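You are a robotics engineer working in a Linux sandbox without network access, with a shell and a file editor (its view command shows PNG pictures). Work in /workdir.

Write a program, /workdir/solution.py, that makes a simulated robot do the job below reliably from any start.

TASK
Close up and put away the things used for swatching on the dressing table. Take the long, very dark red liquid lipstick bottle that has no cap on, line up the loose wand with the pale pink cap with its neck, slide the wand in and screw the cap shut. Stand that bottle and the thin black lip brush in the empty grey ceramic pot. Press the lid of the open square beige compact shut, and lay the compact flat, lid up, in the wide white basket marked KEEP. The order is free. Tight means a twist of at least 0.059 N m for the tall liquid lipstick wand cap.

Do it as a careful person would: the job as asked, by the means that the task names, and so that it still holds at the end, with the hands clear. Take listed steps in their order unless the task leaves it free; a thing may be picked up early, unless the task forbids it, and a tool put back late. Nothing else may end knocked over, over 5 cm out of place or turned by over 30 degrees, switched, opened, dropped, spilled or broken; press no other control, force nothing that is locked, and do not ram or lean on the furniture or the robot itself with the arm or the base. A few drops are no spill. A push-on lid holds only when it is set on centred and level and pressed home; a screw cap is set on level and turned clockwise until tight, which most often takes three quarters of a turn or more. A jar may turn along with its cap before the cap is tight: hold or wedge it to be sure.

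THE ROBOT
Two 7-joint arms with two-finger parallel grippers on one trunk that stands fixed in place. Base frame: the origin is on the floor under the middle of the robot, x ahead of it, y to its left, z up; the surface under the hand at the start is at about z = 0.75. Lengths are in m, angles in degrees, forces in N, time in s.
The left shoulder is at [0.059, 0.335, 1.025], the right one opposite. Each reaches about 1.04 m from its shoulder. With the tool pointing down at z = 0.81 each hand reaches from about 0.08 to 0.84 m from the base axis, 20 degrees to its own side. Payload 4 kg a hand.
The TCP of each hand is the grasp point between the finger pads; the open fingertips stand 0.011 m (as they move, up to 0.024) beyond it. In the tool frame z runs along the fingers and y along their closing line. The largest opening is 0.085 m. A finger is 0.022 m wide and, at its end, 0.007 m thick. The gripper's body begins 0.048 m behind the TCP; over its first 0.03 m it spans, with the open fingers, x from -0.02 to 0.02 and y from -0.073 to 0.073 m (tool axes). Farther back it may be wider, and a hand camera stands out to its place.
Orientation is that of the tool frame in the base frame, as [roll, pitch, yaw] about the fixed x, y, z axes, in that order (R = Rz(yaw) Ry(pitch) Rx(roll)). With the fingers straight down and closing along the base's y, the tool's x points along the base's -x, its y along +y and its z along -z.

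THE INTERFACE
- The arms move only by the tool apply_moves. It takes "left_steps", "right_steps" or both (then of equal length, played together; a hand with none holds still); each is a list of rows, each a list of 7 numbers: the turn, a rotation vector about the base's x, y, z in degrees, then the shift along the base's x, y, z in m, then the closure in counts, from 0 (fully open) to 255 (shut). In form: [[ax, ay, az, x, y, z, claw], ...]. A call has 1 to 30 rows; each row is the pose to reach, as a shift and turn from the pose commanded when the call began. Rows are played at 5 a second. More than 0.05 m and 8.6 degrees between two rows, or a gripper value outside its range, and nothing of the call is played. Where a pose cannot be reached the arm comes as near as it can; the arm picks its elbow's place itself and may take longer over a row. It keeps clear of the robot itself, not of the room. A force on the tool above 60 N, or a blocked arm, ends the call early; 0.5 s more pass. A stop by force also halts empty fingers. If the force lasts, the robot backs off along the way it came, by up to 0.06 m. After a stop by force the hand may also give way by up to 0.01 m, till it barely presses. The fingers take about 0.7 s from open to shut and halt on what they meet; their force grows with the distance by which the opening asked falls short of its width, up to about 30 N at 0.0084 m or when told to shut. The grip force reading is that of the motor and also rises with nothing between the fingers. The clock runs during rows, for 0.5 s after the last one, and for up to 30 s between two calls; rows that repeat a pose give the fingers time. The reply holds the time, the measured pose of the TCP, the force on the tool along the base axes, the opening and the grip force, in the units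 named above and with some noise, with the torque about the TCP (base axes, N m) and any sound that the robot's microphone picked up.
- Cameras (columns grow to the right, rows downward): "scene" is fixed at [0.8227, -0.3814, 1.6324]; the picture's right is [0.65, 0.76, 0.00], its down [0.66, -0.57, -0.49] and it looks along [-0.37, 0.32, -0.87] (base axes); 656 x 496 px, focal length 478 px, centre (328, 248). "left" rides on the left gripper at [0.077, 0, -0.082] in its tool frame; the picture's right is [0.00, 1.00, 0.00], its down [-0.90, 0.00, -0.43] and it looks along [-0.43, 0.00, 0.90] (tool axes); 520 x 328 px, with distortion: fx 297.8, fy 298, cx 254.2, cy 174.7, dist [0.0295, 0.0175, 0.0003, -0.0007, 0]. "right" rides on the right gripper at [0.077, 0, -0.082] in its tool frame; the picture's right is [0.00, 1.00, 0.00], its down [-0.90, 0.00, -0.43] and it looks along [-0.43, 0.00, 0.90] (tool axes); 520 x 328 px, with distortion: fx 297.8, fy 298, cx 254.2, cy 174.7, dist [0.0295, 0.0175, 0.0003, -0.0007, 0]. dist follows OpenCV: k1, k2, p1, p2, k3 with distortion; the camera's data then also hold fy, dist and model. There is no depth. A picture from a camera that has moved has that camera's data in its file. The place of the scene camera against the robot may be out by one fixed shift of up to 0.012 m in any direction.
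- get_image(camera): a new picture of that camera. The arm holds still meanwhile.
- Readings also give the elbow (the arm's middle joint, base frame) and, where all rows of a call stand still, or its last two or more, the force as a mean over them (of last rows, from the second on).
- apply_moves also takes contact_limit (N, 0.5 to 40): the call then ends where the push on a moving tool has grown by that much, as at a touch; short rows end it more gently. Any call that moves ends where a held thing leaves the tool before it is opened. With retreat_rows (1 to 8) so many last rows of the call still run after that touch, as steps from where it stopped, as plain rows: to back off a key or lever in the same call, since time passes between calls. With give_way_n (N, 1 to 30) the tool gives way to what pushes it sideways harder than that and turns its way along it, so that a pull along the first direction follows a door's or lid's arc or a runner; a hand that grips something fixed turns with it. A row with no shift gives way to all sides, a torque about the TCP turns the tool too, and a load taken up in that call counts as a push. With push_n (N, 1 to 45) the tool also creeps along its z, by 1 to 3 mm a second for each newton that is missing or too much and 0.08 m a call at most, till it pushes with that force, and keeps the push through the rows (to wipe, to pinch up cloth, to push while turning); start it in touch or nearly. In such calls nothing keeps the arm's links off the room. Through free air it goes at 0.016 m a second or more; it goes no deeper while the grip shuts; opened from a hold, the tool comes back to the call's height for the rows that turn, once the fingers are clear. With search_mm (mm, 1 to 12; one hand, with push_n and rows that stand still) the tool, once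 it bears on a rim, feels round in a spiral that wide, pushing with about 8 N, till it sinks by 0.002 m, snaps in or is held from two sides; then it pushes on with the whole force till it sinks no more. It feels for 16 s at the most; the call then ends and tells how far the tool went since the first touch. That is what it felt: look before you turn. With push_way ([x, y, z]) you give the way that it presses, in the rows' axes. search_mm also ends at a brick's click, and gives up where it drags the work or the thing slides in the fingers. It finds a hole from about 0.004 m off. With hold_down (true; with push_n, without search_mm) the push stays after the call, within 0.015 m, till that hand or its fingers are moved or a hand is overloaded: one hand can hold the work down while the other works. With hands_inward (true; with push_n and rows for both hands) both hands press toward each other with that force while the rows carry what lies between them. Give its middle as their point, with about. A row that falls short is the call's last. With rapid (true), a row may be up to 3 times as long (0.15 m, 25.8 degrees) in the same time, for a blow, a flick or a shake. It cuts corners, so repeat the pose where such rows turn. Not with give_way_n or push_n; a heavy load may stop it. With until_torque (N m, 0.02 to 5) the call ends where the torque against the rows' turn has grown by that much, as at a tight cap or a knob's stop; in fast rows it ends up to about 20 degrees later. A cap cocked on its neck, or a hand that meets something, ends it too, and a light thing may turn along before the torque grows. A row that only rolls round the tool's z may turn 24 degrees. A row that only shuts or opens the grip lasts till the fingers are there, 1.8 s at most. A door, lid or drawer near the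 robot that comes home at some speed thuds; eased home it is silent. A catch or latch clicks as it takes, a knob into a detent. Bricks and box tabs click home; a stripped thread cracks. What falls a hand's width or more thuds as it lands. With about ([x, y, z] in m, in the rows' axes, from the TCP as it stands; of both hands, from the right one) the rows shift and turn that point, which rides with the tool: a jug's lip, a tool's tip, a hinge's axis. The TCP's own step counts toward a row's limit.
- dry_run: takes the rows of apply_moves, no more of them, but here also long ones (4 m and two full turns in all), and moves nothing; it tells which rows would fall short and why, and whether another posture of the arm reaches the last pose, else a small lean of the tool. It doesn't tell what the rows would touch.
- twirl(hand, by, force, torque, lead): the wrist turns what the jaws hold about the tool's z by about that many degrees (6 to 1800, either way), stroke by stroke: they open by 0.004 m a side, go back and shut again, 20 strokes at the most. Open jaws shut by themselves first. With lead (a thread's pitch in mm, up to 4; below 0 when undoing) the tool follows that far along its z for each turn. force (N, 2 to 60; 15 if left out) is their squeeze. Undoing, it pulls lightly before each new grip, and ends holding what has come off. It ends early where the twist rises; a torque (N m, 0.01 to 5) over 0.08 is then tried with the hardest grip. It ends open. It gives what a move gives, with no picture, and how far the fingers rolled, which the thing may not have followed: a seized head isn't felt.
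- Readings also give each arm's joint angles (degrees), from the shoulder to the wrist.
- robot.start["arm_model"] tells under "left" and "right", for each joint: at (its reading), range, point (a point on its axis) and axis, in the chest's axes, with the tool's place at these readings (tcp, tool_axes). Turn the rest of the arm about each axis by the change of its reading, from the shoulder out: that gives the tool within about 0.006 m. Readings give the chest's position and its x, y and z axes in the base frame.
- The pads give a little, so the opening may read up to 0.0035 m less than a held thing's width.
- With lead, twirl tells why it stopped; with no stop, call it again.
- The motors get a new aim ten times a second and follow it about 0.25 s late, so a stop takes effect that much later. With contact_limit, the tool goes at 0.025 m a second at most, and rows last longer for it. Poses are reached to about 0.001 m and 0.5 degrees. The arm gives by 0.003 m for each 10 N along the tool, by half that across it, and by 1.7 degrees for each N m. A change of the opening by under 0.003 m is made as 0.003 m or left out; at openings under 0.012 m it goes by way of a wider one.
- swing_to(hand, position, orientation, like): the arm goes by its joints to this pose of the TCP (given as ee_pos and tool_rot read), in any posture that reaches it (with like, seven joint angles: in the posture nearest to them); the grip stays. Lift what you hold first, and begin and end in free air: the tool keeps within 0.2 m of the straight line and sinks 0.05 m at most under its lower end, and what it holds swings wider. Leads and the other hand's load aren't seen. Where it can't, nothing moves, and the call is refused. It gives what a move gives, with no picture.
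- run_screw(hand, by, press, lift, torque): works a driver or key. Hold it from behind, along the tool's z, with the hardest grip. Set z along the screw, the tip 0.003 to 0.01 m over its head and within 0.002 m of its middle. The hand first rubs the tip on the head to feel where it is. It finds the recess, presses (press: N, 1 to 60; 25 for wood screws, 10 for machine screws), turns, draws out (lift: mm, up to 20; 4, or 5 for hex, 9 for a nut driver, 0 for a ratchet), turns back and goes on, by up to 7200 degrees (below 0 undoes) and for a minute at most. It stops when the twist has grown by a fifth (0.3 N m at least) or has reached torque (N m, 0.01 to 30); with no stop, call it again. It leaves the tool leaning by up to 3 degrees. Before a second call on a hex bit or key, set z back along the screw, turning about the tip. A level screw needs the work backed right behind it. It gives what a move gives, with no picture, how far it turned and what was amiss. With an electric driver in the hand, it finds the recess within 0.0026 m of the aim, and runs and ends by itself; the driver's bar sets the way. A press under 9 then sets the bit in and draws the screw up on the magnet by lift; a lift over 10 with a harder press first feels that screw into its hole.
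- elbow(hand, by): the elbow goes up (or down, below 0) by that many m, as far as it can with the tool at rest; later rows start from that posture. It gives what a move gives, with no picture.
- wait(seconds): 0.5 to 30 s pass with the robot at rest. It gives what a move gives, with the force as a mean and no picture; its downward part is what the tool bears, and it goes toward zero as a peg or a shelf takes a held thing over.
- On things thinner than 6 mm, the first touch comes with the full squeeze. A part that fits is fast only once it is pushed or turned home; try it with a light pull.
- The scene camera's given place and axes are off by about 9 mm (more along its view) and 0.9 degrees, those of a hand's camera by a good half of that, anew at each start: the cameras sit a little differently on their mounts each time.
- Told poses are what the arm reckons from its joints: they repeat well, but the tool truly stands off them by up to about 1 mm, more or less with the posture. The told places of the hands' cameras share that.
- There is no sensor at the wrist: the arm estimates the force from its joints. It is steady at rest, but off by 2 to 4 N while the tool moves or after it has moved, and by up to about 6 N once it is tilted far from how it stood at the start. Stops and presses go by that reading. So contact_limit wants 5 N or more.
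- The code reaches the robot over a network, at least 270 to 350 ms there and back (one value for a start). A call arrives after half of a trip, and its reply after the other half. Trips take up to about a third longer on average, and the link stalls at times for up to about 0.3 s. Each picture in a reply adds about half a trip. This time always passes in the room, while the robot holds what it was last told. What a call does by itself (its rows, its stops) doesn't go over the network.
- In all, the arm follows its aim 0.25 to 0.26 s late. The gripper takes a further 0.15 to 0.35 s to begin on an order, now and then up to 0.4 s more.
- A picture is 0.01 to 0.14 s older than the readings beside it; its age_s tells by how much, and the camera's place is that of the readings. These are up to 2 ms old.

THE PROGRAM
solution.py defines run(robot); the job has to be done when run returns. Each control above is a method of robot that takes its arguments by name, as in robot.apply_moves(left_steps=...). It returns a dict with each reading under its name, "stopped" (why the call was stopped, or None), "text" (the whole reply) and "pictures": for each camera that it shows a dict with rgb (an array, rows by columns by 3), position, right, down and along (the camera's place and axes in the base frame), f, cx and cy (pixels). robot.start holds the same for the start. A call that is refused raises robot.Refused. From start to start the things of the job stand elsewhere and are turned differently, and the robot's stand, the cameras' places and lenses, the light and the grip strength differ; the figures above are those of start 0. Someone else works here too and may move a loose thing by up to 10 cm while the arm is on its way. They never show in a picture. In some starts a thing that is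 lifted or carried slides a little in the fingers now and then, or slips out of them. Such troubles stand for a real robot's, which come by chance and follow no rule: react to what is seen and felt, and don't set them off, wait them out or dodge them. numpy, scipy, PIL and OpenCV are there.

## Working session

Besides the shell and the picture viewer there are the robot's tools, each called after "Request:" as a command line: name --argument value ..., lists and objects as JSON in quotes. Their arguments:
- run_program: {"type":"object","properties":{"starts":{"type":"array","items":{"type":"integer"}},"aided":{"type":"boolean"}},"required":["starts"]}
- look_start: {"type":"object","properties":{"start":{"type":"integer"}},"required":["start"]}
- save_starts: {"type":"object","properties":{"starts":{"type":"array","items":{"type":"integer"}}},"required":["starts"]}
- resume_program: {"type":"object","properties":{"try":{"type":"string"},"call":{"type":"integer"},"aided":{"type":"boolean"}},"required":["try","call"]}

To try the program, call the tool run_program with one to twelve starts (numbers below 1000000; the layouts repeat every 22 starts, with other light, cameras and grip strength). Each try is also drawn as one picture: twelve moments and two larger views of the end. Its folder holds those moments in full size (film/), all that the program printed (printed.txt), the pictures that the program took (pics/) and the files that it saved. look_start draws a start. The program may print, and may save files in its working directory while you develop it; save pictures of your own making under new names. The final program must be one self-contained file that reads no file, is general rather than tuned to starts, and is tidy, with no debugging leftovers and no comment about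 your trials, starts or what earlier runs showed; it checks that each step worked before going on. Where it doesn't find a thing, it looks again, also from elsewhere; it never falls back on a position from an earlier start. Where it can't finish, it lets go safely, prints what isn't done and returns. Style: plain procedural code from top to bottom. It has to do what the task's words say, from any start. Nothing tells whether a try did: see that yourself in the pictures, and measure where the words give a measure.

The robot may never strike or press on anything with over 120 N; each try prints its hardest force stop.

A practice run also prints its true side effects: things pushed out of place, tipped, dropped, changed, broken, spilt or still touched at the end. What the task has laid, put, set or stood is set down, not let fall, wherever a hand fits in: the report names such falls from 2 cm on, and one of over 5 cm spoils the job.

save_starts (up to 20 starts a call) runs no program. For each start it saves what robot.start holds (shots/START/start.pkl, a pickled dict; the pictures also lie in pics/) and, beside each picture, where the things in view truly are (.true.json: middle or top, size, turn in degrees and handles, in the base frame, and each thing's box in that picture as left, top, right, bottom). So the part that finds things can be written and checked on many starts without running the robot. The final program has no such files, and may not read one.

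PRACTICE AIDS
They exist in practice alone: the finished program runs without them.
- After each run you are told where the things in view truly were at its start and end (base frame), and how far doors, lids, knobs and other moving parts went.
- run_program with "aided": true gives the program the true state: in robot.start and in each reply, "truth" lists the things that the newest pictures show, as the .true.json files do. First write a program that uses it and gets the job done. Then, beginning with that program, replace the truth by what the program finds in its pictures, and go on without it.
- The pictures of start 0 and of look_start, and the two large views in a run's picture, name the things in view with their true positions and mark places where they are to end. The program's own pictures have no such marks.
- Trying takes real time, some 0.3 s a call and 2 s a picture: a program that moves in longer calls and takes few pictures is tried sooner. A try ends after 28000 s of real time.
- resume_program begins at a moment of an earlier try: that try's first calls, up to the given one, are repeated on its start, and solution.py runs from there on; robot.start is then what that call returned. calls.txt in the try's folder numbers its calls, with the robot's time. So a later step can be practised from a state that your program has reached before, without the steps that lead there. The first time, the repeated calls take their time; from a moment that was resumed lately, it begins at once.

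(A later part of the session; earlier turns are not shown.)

View /workdir/dev/m.png

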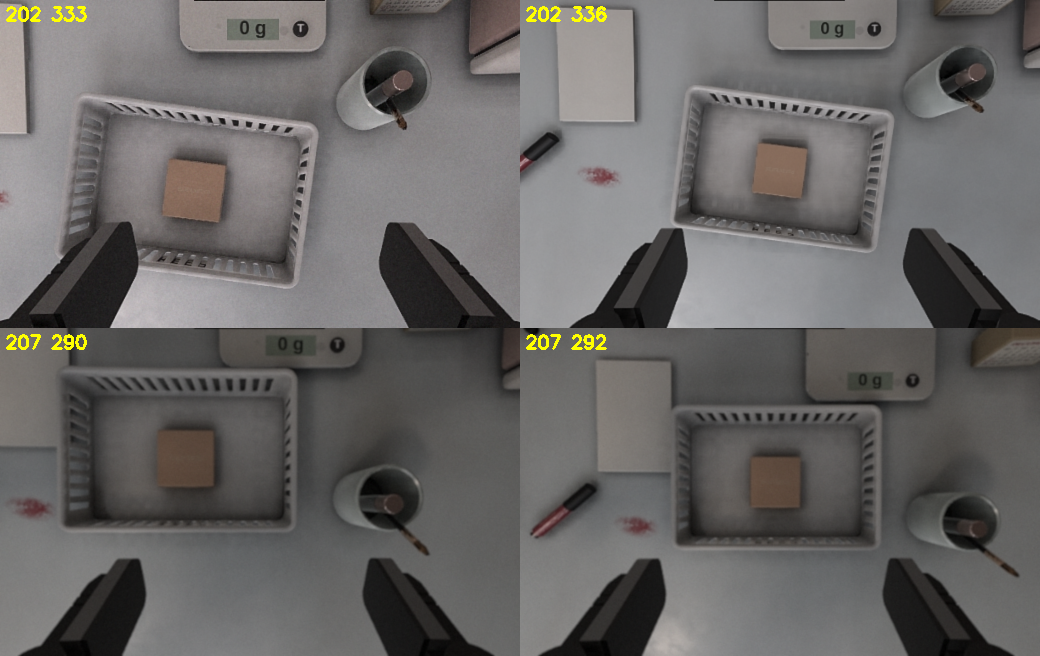

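Request:
run_program --starts '[209,210,211,212,213,214,215,216,217,218,219]'

```text
start 209: the program ran to its end; ended at 548 s after 236 calls; force stops 0; side effects: none; picture: runs/035_start209/film.png
truly, at the start (base frame, m): lip brush middle [0.353, -0.23, 0.753], turned -90.0 degrees; brush pot top [0.57, -0.304, 0.754], turned -48.0 degrees; tall liquid lipstick middle [0.384, 0.1, 0.758], turned -90.0 degrees; blush compact lid middle [0.311, 0.022, 0.793], turned to 80.0 degrees (shut 0.0, open 135.0); blush compact middle [0.342, 0.02, 0.754], turned 87.0 degrees; keep basket top [0.64, 0.05, 0.752], turned -89.0 degrees; brush pot middle [0.57, -0.304, 0.792], turned -48.0 degrees; tall liquid lipstick wand cap middle [0.435, 0.24, 0.758], turned -90.0 degrees; keep basket middle [0.64, 0.05, 0.778], turned -89.0 degrees; cooler door middle [0.737, -0.365, 0.88], turned to 0.0 degrees (shut 0.0, open 115.0); round liquid lipstick wand cap middle [0.61, 0.382, 0.758], turned -139.0 degrees; round liquid lipstick middle [0.596, 0.399, 0.758], turned -139.0 degrees; swatch tile middle [0.735, 0.293, 0.753], turned 0.0 degrees; lipstick carton flap middle [0.636, 0.5, 0.832], turned to -0.0 degrees (shut 0.0, open 170.0); lipstick carton middle [0.609, 0.498, 0.792], turned -86.0 degrees; lipstick carton middle [0.636, 0.5, 0.792], turned -86.0 degrees
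truly, at the end (base frame, m): lip brush middle [0.578, -0.314, 0.817], turned 17.0 degrees; blush compact lid middle [0.619, 0.072, 0.764], turned to -0.0 degrees (shut 0.0, open 135.0); blush compact middle [0.619, 0.072, 0.757], turned -179.0 degrees; keep basket top [0.64, 0.05, 0.752], turned -89.0 degrees; brush pot middle [0.57, -0.304, 0.792], turned -48.0 degrees; round liquid lipstick middle [0.596, 0.399, 0.758], turned -139.0 degrees; round liquid lipstick wand cap middle [0.61, 0.382, 0.758], turned -139.0 degrees; cooler door middle [0.737, -0.365, 0.88], turned to 0.0 degrees (shut 0.0, open 115.0); swatch tile middle [0.735, 0.293, 0.753], turned 0.0 degrees
truly, parts that move: blush compact lid turns from 0 (shut) to 135 (open) degrees: 80 at the start, -0 to 80 on the way, -0 at the end; cooler door turns from 0 (shut) to 115 (open) degrees: 0 at the start, 0 to 0 on the way, 0 at the end; lipstick carton flap turns from 0 (shut) to 170 (open) degrees: -0 at the start, -0 to -0 on the way, -0 at the end; parcel scale tare button slides from 0 (shut) to 2 (open) mm: -0 at the start, -0 to -0 on the way, -0 at the end
Done.

start 210: the program ran to its end; ended at 1273 s after 590 calls; force stops 0; side effects: none; picture: runs/035_start210/film.png
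truly, at the start (base frame, m): lip brush middle [0.353, -0.18, 0.753], turned -90.0 degrees; brush pot top [0.708, -0.121, 0.754], turned 70.0 degrees; tall liquid lipstick middle [0.384, 0.15, 0.758], turned -90.0 degrees; blush compact lid middle [0.435, -0.097, 0.793], turned to 80.0 degrees (shut 0.0, open 135.0); blush compact middle [0.458, -0.075, 0.754], turned 134.0 degrees; keep basket top [0.6, 0.115, 0.752], turned 7.0 degrees; keep basket middle [0.6, 0.115, 0.778], turned 7.0 degrees; brush pot middle [0.708, -0.121, 0.792], turned 70.0 degrees; cooler door middle [0.737, -0.315, 0.88], turned to 0.0 degrees (shut 0.0, open 115.0); tall liquid lipstick wand cap middle [0.435, 0.29, 0.758], turned -90.0 degrees; round liquid lipstick wand cap middle [0.61, 0.432, 0.758], turned -139.0 degrees; desk calendar middle [0.82, -0.155, 0.785], turned -90.0 degrees; parcel scale tare button middle [0.779, -0.03, 0.769], slid to -0.0 (shut 0.0, open 0.002); swatch tile middle [0.735, 0.343, 0.753], turned 0.0 degrees; round liquid lipstick middle [0.596, 0.449, 0.758], turned -139.0 degrees; cosmetics cooler middle [0.855, -0.315, 0.875], turned -90.0 degrees
truly, at the end (base frame, m): lip brush middle [0.69, -0.117, 0.819], turned 163.0 degrees; tall liquid lipstick middle [0.702, -0.114, 0.8], turned 28.0 degrees; blush compact lid middle [0.603, 0.114, 0.764], turned to -0.0 degrees (shut 0.0, open 135.0); blush compact middle [0.603, 0.114, 0.757], turned -82.0 degrees; keep basket top [0.6, 0.115, 0.752], turned 7.0 degrees; cooler door middle [0.737, -0.315, 0.88], turned to 0.0 degrees (shut 0.0, open 115.0); keep basket middle [0.6, 0.115, 0.778], turned 7.0 degrees; tall liquid lipstick wand cap middle [0.702, -0.114, 0.813], turned -72.0 degrees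; brush pot middle [0.707, -0.12, 0.792], turned 69.0 degrees
truly, parts that move: blush compact lid turns from 0 (shut) to 135 (open) degrees: 80 at the start, -0 to 80 on the way, -0 at the end; cooler door turns from 0 (shut) to 115 (open) degrees: 0 at the start, 0 to 0 on the way, 0 at the end; parcel scale tare button slides from 0 (shut) to 2 (open) mm: -0 at the start, -0 to -0 on the way, -0 at the end
Done.

start 211: the program ran to its end; ended at 500 s after 227 calls; force stops 0; side effects: none; picture: runs/035_start211/film.png
truly, at the start (base frame, m): lip brush middle [0.403, -0.28, 0.753], turned -90.0 degrees; brush pot top [0.621, -0.237, 0.754], turned -11.0 degrees; tall liquid lipstick middle [0.434, 0.05, 0.758], turned -90.0 degrees; blush compact lid middle [0.517, -0.075, 0.793], turned to 80.0 degrees (shut 0.0, open 135.0); blush compact middle [0.49, -0.059, 0.754], turned -121.0 degrees; keep basket top [0.651, 0.025, 0.752], turned 83.0 degrees; tall liquid lipstick wand cap middle [0.485, 0.19, 0.758], turned -90.0 degrees; brush pot middle [0.621, -0.237, 0.792], turned -11.0 degrees; keep basket middle [0.651, 0.025, 0.778], turned 83.0 degrees; cooler door middle [0.787, -0.415, 0.88], turned to 0.0 degrees (shut 0.0, open 115.0); round liquid lipstick middle [0.646, 0.349, 0.758], turned -139.0 degrees; round liquid lipstick wand cap middle [0.66, 0.332, 0.758], turned -139.0 degrees; lipstick carton flap middle [0.659, 0.448, 0.832], turned to -0.0 degrees (shut 0.0, open 170.0); lipstick carton flap middle [0.686, 0.45, 0.832], turned to -0.0 degrees (shut 0.0, open 170.0)
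truly, at the end (base frame, m): lip brush middle [0.631, -0.226, 0.817], turned 88.0 degrees; tall liquid lipstick middle [0.62, -0.221, 0.801], turned 64.0 degrees; blush compact lid middle [0.64, 0.068, 0.764], turned to -0.0 degrees (shut 0.0, open 135.0); blush compact middle [0.64, 0.068, 0.757], turned -97.0 degrees; keep basket top [0.651, 0.025, 0.752], turned 83.0 degrees; tall liquid lipstick wand cap middle [0.621, -0.219, 0.814], turned -57.0 degrees; brush pot middle [0.62, -0.235, 0.792], turned -13.0 degrees; cooler door middle [0.787, -0.415, 0.88], turned to 0.0 degrees (shut 0.0, open 115.0)
truly, parts that move: blush compact lid turns from 0 (shut) to 135 (open) degrees: 80 at the start, -0 to 80 on the way, -0 at the end; cooler door turns from 0 (shut) to 115 (open) degrees: 0 at the start, 0 to 0 on the way, 0 at the end; lipstick carton flap turns from 0 (shut) to 170 (open) degrees: -0 at the start, -0 to -0 on the way, -0 at the end; lipstick carton flap turns from 0 (shut) to 170 (open) degrees: -0 at the start, -0 to -0 on the way, -0 at the end; lipstick twist barrel turns from 0 (shut) to 360 (open) degrees: -0 at the start, -0 to -0 on the way, -0 at the end; lipstick twist barrel turns from 0 (shut) to 360 (open) degrees: -0 at the start, -0 to -0 on the way, -0 at the end; lipstick carton flap turns from 0 (shut) to 170 (open) degrees: -0 at the start, -0 to -0 on the way, -0 at the end; parcel scale tare button slides from 0 (shut) to 2 (open) mm: -0 at the start, -0 to -0 on the way, -0 at the end
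Done.

start 212: the program ran to its end; ended at 504 s after 228 calls; force stops 0; side effects: none; picture: runs/035_start212/film.png
truly, at the start (base frame, m): lip brush middle [0.403, -0.28, 0.753], turned -90.0 degrees; tall liquid lipstick middle [0.434, 0.05, 0.758], turned -90.0 degrees; blush compact lid middle [0.469, -0.178, 0.793], turned to 80.0 degrees (shut 0.0, open 135.0); blush compact middle [0.497, -0.192, 0.754], turned 63.0 degrees; keep basket top [0.698, 0.05, 0.752], turned -90.0 degrees; tall liquid lipstick wand cap middle [0.485, 0.19, 0.758], turned -90.0 degrees; keep basket middle [0.698, 0.05, 0.778], turned -90.0 degrees; brush pot middle [0.702, -0.358, 0.792], turned -115.0 degrees; cooler door middle [0.787, -0.415, 0.88], turned to 0.0 degrees (shut 0.0, open 115.0); round liquid lipstick wand cap middle [0.66, 0.332, 0.758], turned -139.0 degrees; round liquid lipstick middle [0.645, 0.349, 0.758], turned -139.0 degrees; swatch tile middle [0.785, 0.243, 0.753], turned 0.0 degrees; lipstick carton flap middle [0.659, 0.448, 0.832], turned to -0.0 degrees (shut 0.0, open 170.0); lipstick carton flap middle [0.685, 0.45, 0.832], turned to -0.0 degrees (shut 0.0, open 170.0); lipstick carton middle [0.659, 0.448, 0.792], turned -86.0 degrees; clear-topped lipstick cap middle [0.649, 0.47, 0.803], turned -86.0 degrees
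truly, at the end (base frame, m): lip brush middle [0.687, -0.357, 0.818], turned 91.0 degrees; tall liquid lipstick middle [0.698, -0.35, 0.8], turned 39.0 degrees; blush compact lid middle [0.714, 0.069, 0.764], turned to -0.0 degrees (shut 0.0, open 135.0); blush compact middle [0.714, 0.069, 0.757], turned 90.0 degrees; keep basket top [0.699, 0.05, 0.752], turned -90.0 degrees; lipstick carton flap middle [0.659, 0.448, 0.832], turned to -0.0 degrees (shut 0.0, open 170.0); clear-topped lipstick cap middle [0.649, 0.47, 0.803], turned -86.0 degrees; tall liquid lipstick wand cap middle [0.698, -0.35, 0.813], turned -64.0 degrees; lipstick carton flap middle [0.685, 0.45, 0.832], turned to -0.0 degrees (shut 0.0, open 170.0); clear-topped lipstick cap middle [0.646, 0.511, 0.803], turned -86.0 degrees; lipstick carton middle [0.659, 0.448, 0.792], turned -86.0 degrees; round liquid lipstick middle [0.645, 0.349, 0.758], turned -139.0 degrees; clear-topped lipstick cap middle [0.67, 0.491, 0.803], turned -90.0 degrees; lipstick carton middle [0.685, 0.45, 0.792], turned -86.0 degrees; clear-topped lipstick cap middle [0.691, 0.475, 0.803], turned -86.0 degrees; round lip stain middle [0.651, 0.556, 0.801], turned 6.0 degrees
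truly, parts that move: blush compact lid turns from 0 (shut) to 135 (open) degrees: 80 at the start, -0 to 80 on the way, -0 at the end; cooler door turns from 0 (shut) to 115 (open) degrees: 0 at the start, 0 to 0 on the way, 0 at the end; lipstick carton flap turns from 0 (shut) to 170 (open) degrees: -0 at the start, -0 to -0 on the way, -0 at the end; lipstick carton flap turns from 0 (shut) to 170 (open) degrees: -0 at the start, -0 to -0 on the way, -0 at the end; lipstick carton flap turns from 0 (shut) to 170 (open) degrees: -0 at the start, -0 to -0 on the way, -0 at the end; parcel scale tare button slides from 0 (shut) to 2 (open) mm: -0 at the start, -0 to -0 on the way, -0 at the end
Done.

start 213: the program ran to its end; ended at 525 s after 227 calls; force stops 0; side effects: none; picture: runs/035_start213/film.png
truly, at the start (base frame, m): lip brush middle [0.403, -0.23, 0.753], turned -90.0 degrees; tall liquid lipstick middle [0.434, 0.1, 0.758], turned -90.0 degrees; blush compact lid middle [0.461, 0.013, 0.793], turned to 80.0 degrees (shut 0.0, open 135.0); blush compact middle [0.479, -0.012, 0.754], turned 36.0 degrees; keep basket top [0.698, 0.1, 0.752], turned -90.0 degrees; tall liquid lipstick wand cap middle [0.485, 0.24, 0.758], turned -90.0 degrees; brush pot middle [0.689, -0.232, 0.792], turned -140.0 degrees; keep basket middle [0.698, 0.1, 0.778], turned -90.0 degrees; cooler door middle [0.787, -0.365, 0.88], turned to 0.0 degrees (shut 0.0, open 115.0); round liquid lipstick wand cap middle [0.66, 0.382, 0.758], turned -139.0 degrees; round liquid lipstick middle [0.646, 0.399, 0.758], turned -139.0 degrees; lipstick carton flap middle [0.659, 0.498, 0.832], turned to -0.0 degrees (shut 0.0, open 170.0); lipstick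 carton flap middle [0.686, 0.5, 0.832], turned to -0.0 degrees (shut 0.0, open 170.0); lipstick carton middle [0.659, 0.498, 0.792], turned -86.0 degrees; swatch tile middle [0.785, 0.293, 0.753], turned 0.0 degrees; clear-topped lipstick cap middle [0.65, 0.52, 0.803], turned -86.0 degrees
truly, at the end (base frame, m): lip brush middle [0.694, -0.241, 0.817], turned 38.0 degrees; brush pot top [0.687, -0.229, 0.754], turned -144.0 degrees; tall liquid lipstick middle [0.683, -0.216, 0.8], turned 49.0 degrees; blush compact lid middle [0.678, 0.143, 0.764], turned to -0.0 degrees (shut 0.0, open 135.0); blush compact middle [0.678, 0.143, 0.757], turned -180.0 degrees; keep basket top [0.699, 0.1, 0.752], turned -90.0 degrees; round liquid lipstick middle [0.646, 0.399, 0.758], turned -139.0 degrees; tall liquid lipstick wand cap middle [0.684, -0.216, 0.814], turned -11.0 degrees; round liquid lipstick wand cap middle [0.66, 0.382, 0.758], turned -139.0 degrees; brush pot middle [0.687, -0.229, 0.792], turned -144.0 degrees; cooler door middle [0.787, -0.365, 0.88], turned to 0.0 degrees (shut 0.0, open 115.0); lip stain basket middle [0.665, 0.6, 0.778], turned -86.0 degrees; swatch tile middle [0.785, 0.293, 0.753], turned 0.0 degrees
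truly, parts that move: blush compact lid turns from 0 (shut) to 135 (open) degrees: 80 at the start, -0 to 80 on the way, -0 at the end; cooler door turns from 0 (shut) to 115 (open) degrees: 0 at the start, 0 to 0 on the way, 0 at the end; lipstick carton flap turns from 0 (shut) to 170 (open) degrees: -0 at the start, -0 to -0 on the way, -0 at the end; lipstick carton flap turns from 0 (shut) to 170 (open) degrees: -0 at the start, -0 to -0 on the way, -0 at the end; lipstick twist barrel turns from 0 (shut) to 360 (open) degrees: -0 at the start, -0 to -0 on the way, -0 at the end; lipstick twist barrel turns from 0 (shut) to 360 (open) degrees: -0 at the start, -0 to -0 on the way, -0 at the end; parcel scale tare button slides from 0 (shut) to 2 (open) mm: -0 at the start, -0 to -0 on the way, -0 at the end
Done.

start 214: the program ran to its end; ended at 530 s after 242 calls; force stops 0; side effects: none; picture: runs/035_start214/film.png
truly, at the start (base frame, m): lip brush middle [0.353, -0.28, 0.753], turned -90.0 degrees; brush pot top [0.624, -0.283, 0.754], turned -102.0 degrees; tall liquid lipstick middle [0.384, 0.05, 0.758], turned -90.0 degrees; blush compact lid middle [0.588, -0.136, 0.793], turned to 80.0 degrees (shut 0.0, open 135.0); blush compact middle [0.557, -0.138, 0.754], turned -87.0 degrees; keep basket top [0.648, 0.05, 0.752], turned -90.0 degrees; cooler door middle [0.737, -0.415, 0.88], turned to 0.0 degrees (shut 0.0, open 115.0); brush pot middle [0.624, -0.283, 0.792], turned -102.0 degrees; tall liquid lipstick wand cap middle [0.435, 0.19, 0.758], turned -90.0 degrees; cosmetics cooler middle [0.855, -0.415, 0.875], turned -90.0 degrees; keep basket middle [0.648, 0.05, 0.778], turned -90.0 degrees; desk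 calendar middle [0.82, -0.255, 0.785], turned -90.0 degrees; parcel scale tare button middle [0.779, -0.13, 0.769], slid to -0.0 (shut 0.0, open 0.002); round liquid lipstick wand cap middle [0.61, 0.332, 0.758], turned -139.0 degrees; round liquid lipstick middle [0.596, 0.349, 0.758], turned -139.0 degrees
truly, at the end (base frame, m): lip brush middle [0.609, -0.279, 0.818], turned 74.0 degrees; tall liquid lipstick middle [0.62, -0.274, 0.8], turned 67.0 degrees; blush compact lid middle [0.628, 0.072, 0.764], turned to -0.0 degrees (shut 0.0, open 135.0); blush compact middle [0.628, 0.072, 0.757], turned 90.0 degrees; keep basket top [0.648, 0.05, 0.752], turned -90.0 degrees; tall liquid lipstick wand cap middle [0.62, -0.274, 0.813], turned -16.0 degrees; brush pot middle [0.624, -0.282, 0.792], turned -103.0 degrees; cooler door middle [0.737, -0.415, 0.88], turned to 0.0 degrees (shut 0.0, open 115.0)
truly, parts that move: blush compact lid turns from 0 (shut) to 135 (open) degrees: 80 at the start, -0 to 80 on the way, -0 at the end; cooler door turns from 0 (shut) to 115 (open) degrees: 0 at the start, 0 to 0 on the way, 0 at the end; parcel scale tare button slides from 0 (shut) to 2 (open) mm: -0 at the start, -0 to -0 on the way, -0 at the end; lipstick carton flap turns from 0 (shut) to 170 (open) degrees: -0 at the start, -0 to -0 on the way, -0 at the end; lipstick carton flap turns from 0 (shut) to 170 (open) degrees: -0 at the start, -0 to -0 on the way, -0 at the end; lipstick twist barrel turns from 0 (shut) to 360 (open) degrees: -0 at the start, -0 to -0 on the way, -0 at the end; lipstick carton flap turns from 0 (shut) to 170 (open) degrees: -0 at the start, -0 to -0 on the way, -0 at the end
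Done.

start 215: the program ran to its end; ended at 504 s after 228 calls; force stops 0; side effects: none; picture: runs/035_start215/film.png
truly, at the start (base frame, m): lip brush middle [0.403, -0.28, 0.753], turned -90.0 degrees; tall liquid lipstick middle [0.434, 0.05, 0.758], turned -90.0 degrees; blush compact lid middle [0.378, 0.023, 0.793], turned to 80.0 degrees (shut 0.0, open 135.0); blush compact middle [0.378, -0.008, 0.754], turned 0.0 degrees; keep basket top [0.654, 0.015, 0.752], turned -71.0 degrees; brush pot middle [0.647, -0.215, 0.792], turned -167.0 degrees; tall liquid lipstick wand cap middle [0.485, 0.19, 0.758], turned -90.0 degrees; keep basket middle [0.654, 0.015, 0.778], turned -71.0 degrees; round liquid lipstick wand cap middle [0.66, 0.332, 0.758], turned -139.0 degrees; round liquid lipstick middle [0.646, 0.349, 0.758], turned -139.0 degrees; lipstick carton flap middle [0.659, 0.448, 0.832], turned to -0.0 degrees (shut 0.0, open 170.0); cooler door middle [0.787, -0.415, 0.88], turned to 0.0 degrees (shut 0.0, open 115.0); lipstick carton flap middle [0.686, 0.45, 0.832], turned to -0.0 degrees (shut 0.0, open 170.0); lipstick carton middle [0.659, 0.448, 0.792], turned -86.0 degrees; clear-topped lipstick cap middle [0.65, 0.47, 0.803], turned -86.0 degrees; swatch tile middle [0.785, 0.243, 0.753], turned 0.0 degrees
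truly, at the end (base frame, m): lip brush middle [0.631, -0.214, 0.818], turned 77.0 degrees; tall liquid lipstick middle [0.641, -0.206, 0.8], turned 73.0 degrees; blush compact lid middle [0.618, 0.046, 0.764], turned to -0.0 degrees (shut 0.0, open 135.0); blush compact middle [0.618, 0.046, 0.757], turned -71.0 degrees; keep basket top [0.654, 0.015, 0.752], turned -71.0 degrees; lipstick carton flap middle [0.659, 0.448, 0.832], turned to -0.0 degrees (shut 0.0, open 170.0); tall liquid lipstick wand cap middle [0.641, -0.206, 0.813], turned -33.0 degrees; lipstick carton middle [0.659, 0.448, 0.792], turned -86.0 degrees; round liquid lipstick middle [0.646, 0.349, 0.758], turned -139.0 degrees; lipstick carton middle [0.686, 0.45, 0.792], turned -86.0 degrees; brush pot middle [0.646, -0.213, 0.792], turned -168.0 degrees; round liquid lipstick wand cap middle [0.66, 0.332, 0.758], turned -139.0 degrees; lip stain basket middle [0.665, 0.55, 0.778], turned -86.0 degrees; cooler door middle [0.787, -0.415, 0.88], turned to 0.0 degrees (shut 0.0, open 115.0)
truly, parts that move: blush compact lid turns from 0 (shut) to 135 (open) degrees: 80 at the start, -0 to 80 on the way, -0 at the end; lipstick carton flap turns from 0 (shut) to 170 (open) degrees: -0 at the start, -0 to -0 on the way, -0 at the end; cooler door turns from 0 (shut) to 115 (open) degrees: 0 at the start, 0 to 0 on the way, 0 at the end; lipstick carton flap turns from 0 (shut) to 170 (open) degrees: -0 at the start, -0 to -0 on the way, -0 at the end; lipstick twist barrel turns from 0 (shut) to 360 (open) degrees: -0 at the start, -0 to -0 on the way, -0 at the end; lipstick twist barrel turns from 0 (shut) to 360 (open) degrees: -0 at the start, -0 to -0 on the way, -0 at the end; lipstick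 carton flap turns from 0 (shut) to 170 (open) degrees: -0 at the start, -0 to -0 on the way, -0 at the end; parcel scale tare button slides from 0 (shut) to 2 (open) mm: -0 at the start, -0 to -0 on the way, -0 at the end
Done.

start 216: the program ran to its end; ended at 585 s after 264 calls; force stops 0; side effects: none; picture: runs/035_start216/film.png
truly, at the start (base frame, m): lip brush middle [0.453, -0.18, 0.753], turned -90.0 degrees; brush pot top [0.745, -0.066, 0.754], turned -172.0 degrees; tall liquid lipstick middle [0.484, 0.15, 0.758], turned -90.0 degrees; blush compact lid middle [0.621, -0.139, 0.793], turned to 80.0 degrees (shut 0.0, open 135.0); blush compact middle [0.649, -0.124, 0.754], turned 118.0 degrees; keep basket top [0.738, 0.139, 0.752], turned 82.0 degrees; tall liquid lipstick wand cap middle [0.535, 0.29, 0.758], turned -90.0 degrees; brush pot middle [0.745, -0.066, 0.792], turned -172.0 degrees; cooler door middle [0.837, -0.315, 0.88], turned to 0.0 degrees (shut 0.0, open 115.0); keep basket middle [0.738, 0.139, 0.778], turned 82.0 degrees
truly, at the end (base frame, m): lip brush middle [0.73, -0.07, 0.817], turned 67.0 degrees; brush pot top [0.744, -0.065, 0.754], turned -174.0 degrees; tall liquid lipstick middle [0.741, -0.057, 0.8], turned 95.0 degrees; blush compact lid middle [0.758, 0.138, 0.764], turned to -0.0 degrees (shut 0.0, open 135.0); blush compact middle [0.758, 0.138, 0.757], turned 172.0 degrees; keep basket top [0.738, 0.139, 0.752], turned 82.0 degrees; round liquid lipstick middle [0.696, 0.449, 0.758], turned -139.0 degrees; round liquid lipstick wand cap middle [0.71, 0.432, 0.758], turned -139.0 degrees; cooler door middle [0.837, -0.315, 0.88], turned to 0.0 degrees (shut 0.0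, open 115.0)
truly, parts that move: blush compact lid turns from 0 (shut) to 135 (open) degrees: 80 at the start, -0 to 80 on the way, -0 at the end; cooler door turns from 0 (shut) to 115 (open) degrees: 0 at the start, 0 to 0 on the way, 0 at the end; lipstick carton flap turns from 0 (shut) to 170 (open) degrees: -0 at the start, -0 to -0 on the way, -0 at the end; lipstick carton flap turns from 0 (shut) to 170 (open) degrees: -0 at the start, -0 to -0 on the way, -0 at the end; parcel scale tare button slides from 0 (shut) to 2 (open) mm: -0 at the start, -0 to -0 on the way, -0 at the end; make-up remover spray trigger turns from 0 (shut) to 20 (open) degrees: -0 at the start, -0 to -0 on the way, -0 at the end
Done.

start 217: the program ran to its end; ended at 699 s after 314 calls; force stops 0; side effects: none; picture: runs/035_start217/film.png
truly, at the start (base frame, m): lip brush middle [0.403, -0.18, 0.753], turned -90.0 degrees; brush pot top [0.71, -0.157, 0.754], turned -65.0 degrees; tall liquid lipstick middle [0.434, 0.15, 0.758], turned -90.0 degrees; blush compact lid middle [0.432, 0.064, 0.793], turned to 80.0 degrees (shut 0.0, open 135.0); blush compact middle [0.401, 0.066, 0.754], turned -94.0 degrees; keep basket top [0.698, 0.15, 0.752], turned -90.0 degrees; tall liquid lipstick wand cap middle [0.485, 0.29, 0.758], turned -90.0 degrees; brush pot middle [0.71, -0.157, 0.792], turned -65.0 degrees; cooler door middle [0.787, -0.315, 0.88], turned to 0.0 degrees (shut 0.0, open 115.0); keep basket middle [0.698, 0.15, 0.778], turned -90.0 degrees; round liquid lipstick wand cap middle [0.66, 0.432, 0.758], turned -139.0 degrees; round liquid lipstick middle [0.646, 0.449, 0.758], turned -139.0 degrees; lipstick carton flap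 middle [0.659, 0.548, 0.832], turned to -0.0 degrees (shut 0.0, open 170.0); lipstick carton flap middle [0.686, 0.55, 0.832], turned to -0.0 degrees (shut 0.0, open 170.0); parcel scale tare button middle [0.829, -0.03, 0.769], slid to -0.0 (shut 0.0, open 0.002); lipstick carton middle [0.659, 0.548, 0.792], turned -86.0 degrees
truly, at the end (base frame, m): lip brush middle [0.695, -0.158, 0.818], turned 76.0 degrees; brush pot top [0.709, -0.156, 0.754], turned -67.0 degrees; tall liquid lipstick middle [0.704, -0.146, 0.8], turned 53.0 degrees; blush compact lid middle [0.678, 0.19, 0.764], turned to -0.0 degrees (shut 0.0, open 135.0); blush compact middle [0.678, 0.19, 0.757], turned 0.0 degrees; keep basket top [0.698, 0.15, 0.752], turned -90.0 degrees; round liquid lipstick middle [0.646, 0.449, 0.758], turned -139.0 degrees; round liquid lipstick wand cap middle [0.66, 0.432, 0.758], turned -139.0 degrees; cooler door middle [0.787, -0.315, 0.88], turned to 0.0 degrees (shut 0.0, open 115.0); tall liquid lipstick wand cap middle [0.704, -0.146, 0.813], turned 10.0 degrees; brush pot middle [0.709, -0.156, 0.792], turned -67.0 degrees; keep basket middle [0.698, 0.15, 0.778], turned -90.0 degrees; lip stain basket middle [0.665, 0.65, 0.778], turned -86.0 degrees; swatch tile middle [0.785, 0.343, 0.753], turned 0.0 degrees
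truly, parts that move: blush compact lid turns from 0 (shut) to 135 (open) degrees: 80 at the start, -0 to 80 on the way, -0 at the end; cooler door turns from 0 (shut) to 115 (open) degrees: 0 at the start, 0 to 0 on the way, 0 at the end; lipstick carton flap turns from 0 (shut) to 170 (open) degrees: -0 at the start, -0 to -0 on the way, -0 at the end; lipstick carton flap turns from 0 (shut) to 170 (open) degrees: -0 at the start, -0 to -0 on the way, -0 at the end; parcel scale tare button slides from 0 (shut) to 2 (open) mm: -0 at the start, -0 to -0 on the way, -0 at the end; lipstick twist barrel turns from 0 (shut) to 360 (open) degrees: -0 at the start, -0 to -0 on the way, -0 at the end; lipstick twist barrel turns from 0 (shut) to 360 (open) degrees: -0 at the start, -0 to -0 on the way, -0 at the end; lipstick twist barrel turns from 0 (shut) to 360 (open) degrees: -0 at the start, -0 to -0 on the way, -0 at the end
Done.

start 218: the program ran to its end; ended at 557 s after 243 calls; force stops 0; side effects: none; picture: runs/035_start218/film.png
truly, at the start (base frame, m): lip brush middle [0.403, -0.18, 0.753], turned -90.0 degrees; tall liquid lipstick middle [0.434, 0.15, 0.758], turned -90.0 degrees; blush compact lid middle [0.426, -0.102, 0.793], turned to 80.0 degrees (shut 0.0, open 135.0); blush compact middle [0.449, -0.081, 0.754], turned 132.0 degrees; keep basket top [0.674, 0.05, 0.752], turned 99.0 degrees; brush pot middle [0.611, -0.177, 0.792], turned -124.0 degrees; tall liquid lipstick wand cap middle [0.485, 0.29, 0.758], turned -90.0 degrees; keep basket middle [0.674, 0.05, 0.778], turned 99.0 degrees; cooler door middle [0.787, -0.315, 0.88], turned to 0.0 degrees (shut 0.0, open 115.0); round liquid lipstick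 wand cap middle [0.66, 0.432, 0.758], turned -139.0 degrees; round liquid lipstick middle [0.646, 0.449, 0.758], turned -139.0 degrees; swatch tile middle [0.785, 0.343, 0.753], turned 0.0 degrees; desk calendar middle [0.87, -0.155, 0.785], turned -90.0 degrees; parcel scale tare button middle [0.829, -0.03, 0.769], slid to -0.0 (shut 0.0, open 0.002)
truly, at the end (base frame, m): lip brush middle [0.587, -0.178, 0.825], turned 84.0 degrees; tall liquid lipstick middle [0.604, -0.168, 0.8], turned 78.0 degrees; blush compact lid middle [0.645, 0.089, 0.764], turned to -0.0 degrees (shut 0.0, open 135.0); blush compact middle [0.645, 0.089, 0.757], turned -80.0 degrees; keep basket top [0.674, 0.05, 0.752], turned 100.0 degrees; tall liquid lipstick wand cap middle [0.604, -0.168, 0.813], turned -35.0 degrees; brush pot middle [0.61, -0.176, 0.792], turned -127.0 degrees; cooler door middle [0.787, -0.315, 0.88], turned to 0.0 degrees (shut 0.0, open 115.0)
truly, parts that move: blush compact lid turns from 0 (shut) to 135 (open) degrees: 80 at the start, -0 to 80 on the way, -0 at the end; cooler door turns from 0 (shut) to 115 (open) degrees: 0 at the start, 0 to 0 on the way, 0 at the end; parcel scale tare button slides from 0 (shut) to 2 (open) mm: -0 at the start, -0 to -0 on the way, -0 at the end
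Done.

start 219: the program ran to its end; ended at 528 s after 228 calls; force stops 0; side effects: none; picture: runs/035_start219/film.png
truly, at the start (base frame, m): lip brush middle [0.453, -0.23, 0.753], turned -90.0 degrees; tall liquid lipstick middle [0.484, 0.1, 0.758], turned -90.0 degrees; blush compact lid middle [0.575, -0.167, 0.793], turned to 80.0 degrees (shut 0.0, open 135.0); blush compact middle [0.544, -0.169, 0.754], turned -86.0 degrees; keep basket top [0.696, 0.066, 0.752], turned 105.0 degrees; tall liquid lipstick wand cap middle [0.535, 0.24, 0.758], turned -90.0 degrees; cooler door middle [0.837, -0.365, 0.88], turned to 0.0 degrees (shut 0.0, open 115.0); keep basket middle [0.696, 0.066, 0.778], turned 105.0 degrees; brush pot middle [0.786, -0.14, 0.792], turned 155.0 degrees; right unit top drawer middle [0.655, -0.29, 0.612], slid to 0.0 (shut 0.0, open 0.4)
truly, at the end (base frame, m): lip brush middle [0.799, -0.138, 0.817], turned 57.0 degrees; tall liquid lipstick middle [0.78, -0.132, 0.8], turned 51.0 degrees; blush compact lid middle [0.694, 0.065, 0.764], turned to -0.0 degrees (shut 0.0, open 135.0); blush compact middle [0.694, 0.065, 0.757], turned -75.0 degrees; keep basket top [0.696, 0.066, 0.752], turned 105.0 degrees; round liquid lipstick middle [0.696, 0.399, 0.758], turned -139.0 degrees; round liquid lipstick wand cap middle [0.71, 0.382, 0.758], turned -139.0 degrees; cooler door middle [0.837, -0.365, 0.88], turned to 0.0 degrees (shut 0.0, open 115.0)
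truly, parts that move: blush compact lid turns from 0 (shut) to 135 (open) degrees: 80 at the start, -0 to 80 on the way, -0 at the end; cooler door turns from 0 (shut) to 115 (open) degrees: 0 at the start, 0 to 0 on the way, 0 at the end; right unit top drawer slides from 0 (shut) to 400 (open) mm: 0 at the start, 0 to 0 on the way, 0 at the end; parcel scale tare button slides from 0 (shut) to 2 (open) mm: -0 at the start, -0 to -0 on the way, -0 at the end
Done.
```

```bash
cd /workdir; md5sum solution.py solution_final_034.py; ls runs | tail -30; cat dev/ends.py; cat dev/mont.py; wc solution.py
```

```text
b1b55e1c027370a722daf28fc8fcd432  solution.py
b1b55e1c027370a722daf28fc8fcd432  solution_final_034.py
032_start174
032_start194
033_start134
033_start137
033_start139
033_start170
033_start172
033_start194
034_start198
034_start199
034_start200
034_start201
034_start202
034_start203
034_start204
034_start205
034_start206
034_start207
034_start208
035_start209
035_start210
035_start211
035_start212
035_start213
035_start214
035_start215
035_start216
035_start217
035_start218
035_start219
import sys,glob,cv2,numpy as np
T=[]
for d in sys.argv[1:]:
    P=sorted(glob.glob(d+'/pics/*.png'))
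    for f in P[-2:]:
        im=cv2.imread(f); cv2.putText(im,d[-3:]+' '+f.split('/')[-1][:3],(5,20),0,.6,(0,255,255),2); T.append(im)
cv2.imwrite('/workdir/dev/m.png',np.vstack([np.hstack(T[i:i+2]) for i in range(0,len(T),2)]))
import sys,pickle,cv2,numpy as np,glob
def mont(ims,cols,out,sc=1):
    h=max(i.shape[0] for i in ims); w=max(i.shape[1] for i in ims)
    rows=(len(ims)+cols-1)//cols
    M=np.zeros((rows*h,cols*w,3),np.uint8)
    for k,i in enumerate(ims):
        if i.ndim==2: i=np.dstack([i]*3)
        M[k//cols*h:k//cols*h+i.shape[0],k%cols*w:k%cols*w+i.shape[1]]=i
    if sc!=1: M=cv2.resize(M,None,fx=sc,fy=sc,interpolation=cv2.INTER_CUBIC if sc>1 else cv2.INTER_AREA)
    cv2.imwrite(out,M)
if __name__=='__main__':
    d=sys.argv[1]; cols=int(sys.argv[2]); sc=float(sys.argv[3]); ims=[]
    for n in sys.argv[4:]:
        g=glob.glob(f'{d}/**/{n}.pkl',recursive=True)
        if g: im=pickle.load(open(g[0],'rb'))['pic']['rgb'][:,:,::-1].copy()
        else: im=cv2.imread(sorted(glob.glob(f'{d}/pics/{n}*.png'))[0])
        cv2.putText(im,n,(5,25),0,0.6,(0,255,255),1); ims.append(im)
    mont(ims,cols,'/workdir/dev/m.png',sc)
 1404  8634 66839 solution.py
```

```bash
cd /workdir; python3 dev/ends.py runs/035_start209 runs/035_start216 runs/035_start219 runs/034_start203; for r in 209 210 216 217 219; do echo == $r; cat runs/035_start$r/printed.txt; ls runs/035_start$r; done
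```

```text
== 209
Done.
calls.txt
film
film.png
pics
printed.txt
solution.py
== 210
Done.
calls.txt
film
film.png
pics
printed.txt
solution.py
== 216
Done.
calls.txt
film
film.png
pics
printed.txt
solution.py
== 217
Done.
calls.txt
film
film.png
pics
printed.txt
solution.py
== 219
Done.
calls.txt
film
film.png
pics
printed.txt
solution.py
```

View /workdir/dev/m.png

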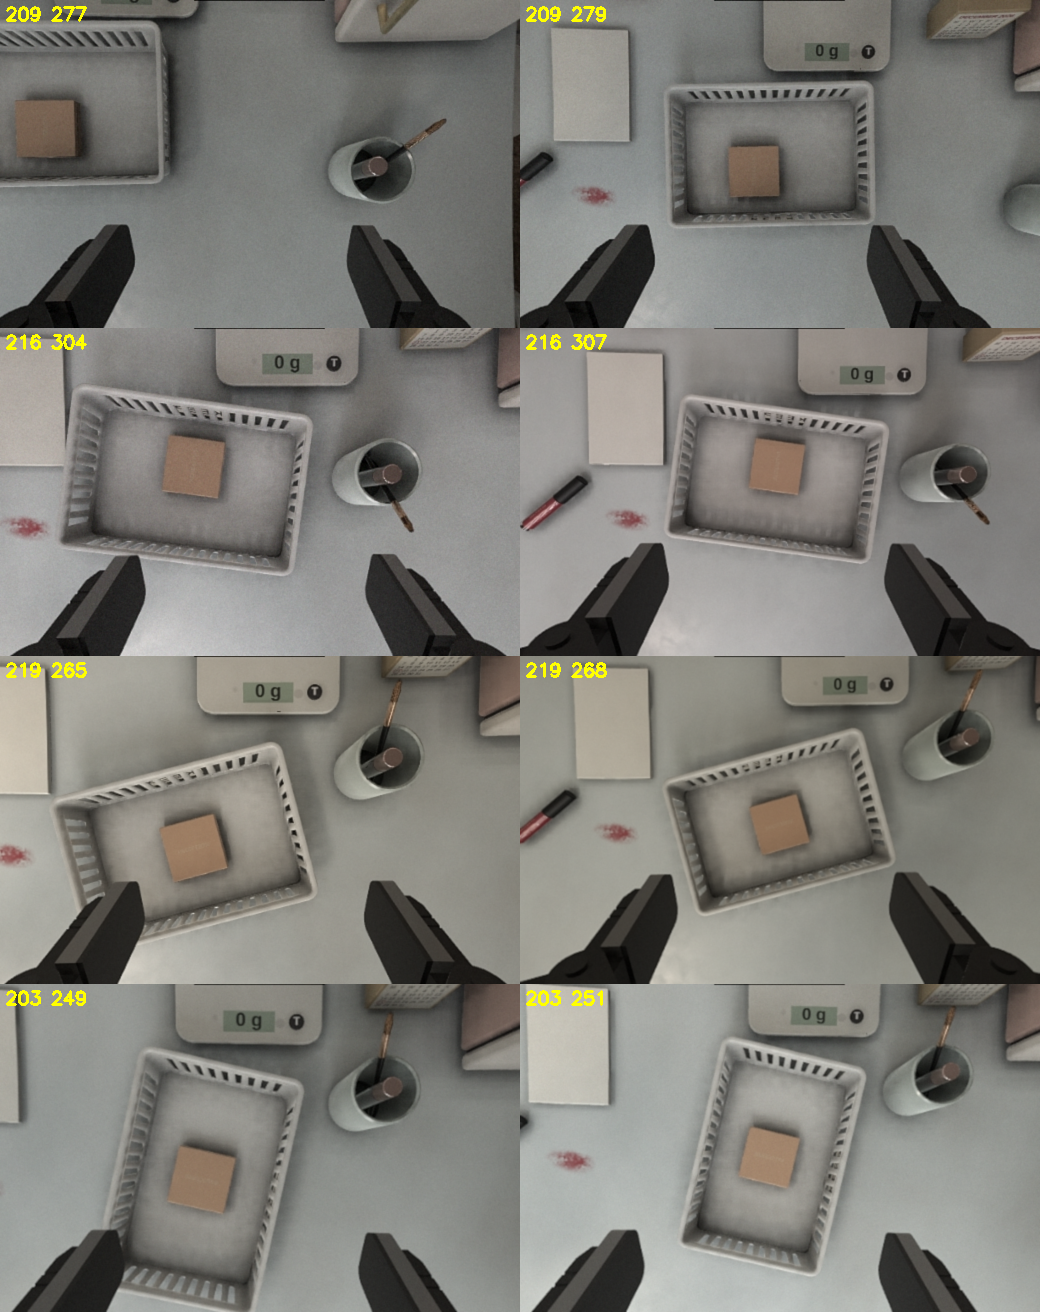

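```bash
cd /workdir; wc -l runs/035_start210/calls.txt; cut -c1-110 runs/035_start210/calls.txt | head -40; ls runs/035_start210/pics | tr '\n' ' '
```

```text
590 runs/035_start210/calls.txt
1 7.9 s swing_to
2 15.6 s swing_to
3 18.3 s apply_moves
4 18.6 s get_image
5 21.3 s apply_moves
6 21.7 s get_image
7 24.4 s apply_moves
8 26.8 s apply_moves
9 27.2 s get_image
10 29.9 s apply_moves
11 30.3 s get_image
12 39.2 s apply_moves
13 39.6 s get_image
14 42.9 s apply_moves
15 44.1 s apply_moves
16 44.5 s get_image
17 46.5 s apply_moves
18 48.3 s apply_moves
19 49.8 s apply_moves
20 51.5 s apply_moves
21 53.2 s apply_moves
22 54.9 s apply_moves
23 56.4 s apply_moves
24 58.9 s apply_moves
25 60.7 s apply_moves
26 63.4 s apply_moves
27 63.8 s get_image
28 65.4 s apply_moves
29 65.8 s get_image
30 69.6 s apply_moves
31 72.8 s apply_moves
32 73.2 s get_image
33 79.2 s apply_moves
34 80.5 s apply_moves
35 80.9 s get_image
36 84.0 s apply_moves
37 85.9 s apply_moves
38 88.4 s apply_moves
39 89.5 s apply_moves
40 91.5 s apply_moves
000_left.json 000_left.png 000_right.json 000_right.png 000_scene.json 000_scene.png 006_left.json 006_left.png 009_left.json 009_left.png 013_right.json 013_right.png 015_right.json 015_right.png 018_right.json 018_right.png 021_right.json 021_right.png 036_right.json 036_right.png 038_right.json 038_right.png 043_left.json 043_left.png 047_left.json 047_left.png 068_left.json 068_left.png 072_left.json 072_left.png 074_left.json 074_left.png 078_left.json 078_left.png 096_left.json 096_left.png 103_right.json 103_right.png 119_left.json 119_left.png 136_left.json 136_left.png 137_right.json 137_right.png 139_left.json 139_left.png 140_right.json 140_right.png 167_right.json 167_right.png 170_right.json 170_right.png 174_left.json 174_left.png 197_right.json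 197_right.png 200_right.json 200_right.png 218_right.json 218_right.png 220_right.json 220_right.png 223_left.json 223_left.png 227_right.json 227_right.png 230_right.json 230_right.png 248_right.json 248_right.png 260_left.json 260_left.png 284_right.json 284_right.png 287_left.json 287_left.png 289_left.json 289_left.png 292_right.json 292_right.png 295_right.json 295_right.png 308_left.json 308_left.png 321_left.json 321_left.png 322_right.json 322_right.png 324_left.json 324_left.png 325_right.json 325_right.png 351_right.json 351_right.png 353_right.json 353_right.png 357_left.json 357_left.png 377_right.json 377_right.png 381_right.json 381_right.png 394_right.json 394_right.png 396_right.json 396_right.png 399_left.json 399_left.png 403_right.json 403_right.png 406_right.json 406_right.png 417_left.json 417_left.png 432_left.json 432_left.png 433_right.json 433_right.png 435_left.json 435_left.png 436_right.json 436_right.png 447_left.json 447_left.png 448_right.json 448_right.png 481_right.json 481_right.png 483_right.json 483_right.png 486_right.json 486_right.png 498_right.json 498_right.png 502_right.json 502_right.png 508_right.json 508_right.png 511_right.json 511_right.png 513_right.json 513_right.png 517_left.json 517_left.png 521_right.json 521_right.png 537_right.json 537_right.png 551_right.json 551_right.png 553_right.json 553_right.png 555_right.json 555_right.png 558_right.json 558_right.png 574_right.json 574_right.png 585_right.json 585_right.png 596_right.json 596_right.png 598_right.json 598_right.png 600_right.json 600_right.png 603_right.json 603_right.png 615_right.json 615_right.png 617_right.json 617_right.png 619_right.json 619_right.png 621_right.json 621_right.png 624_right.json 624_right.png 634_right.json 634_right.png 639_right.json 639_right.png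 645_right.json 645_right.png 648_right.json 648_right.png 650_right.json 650_right.png 
```

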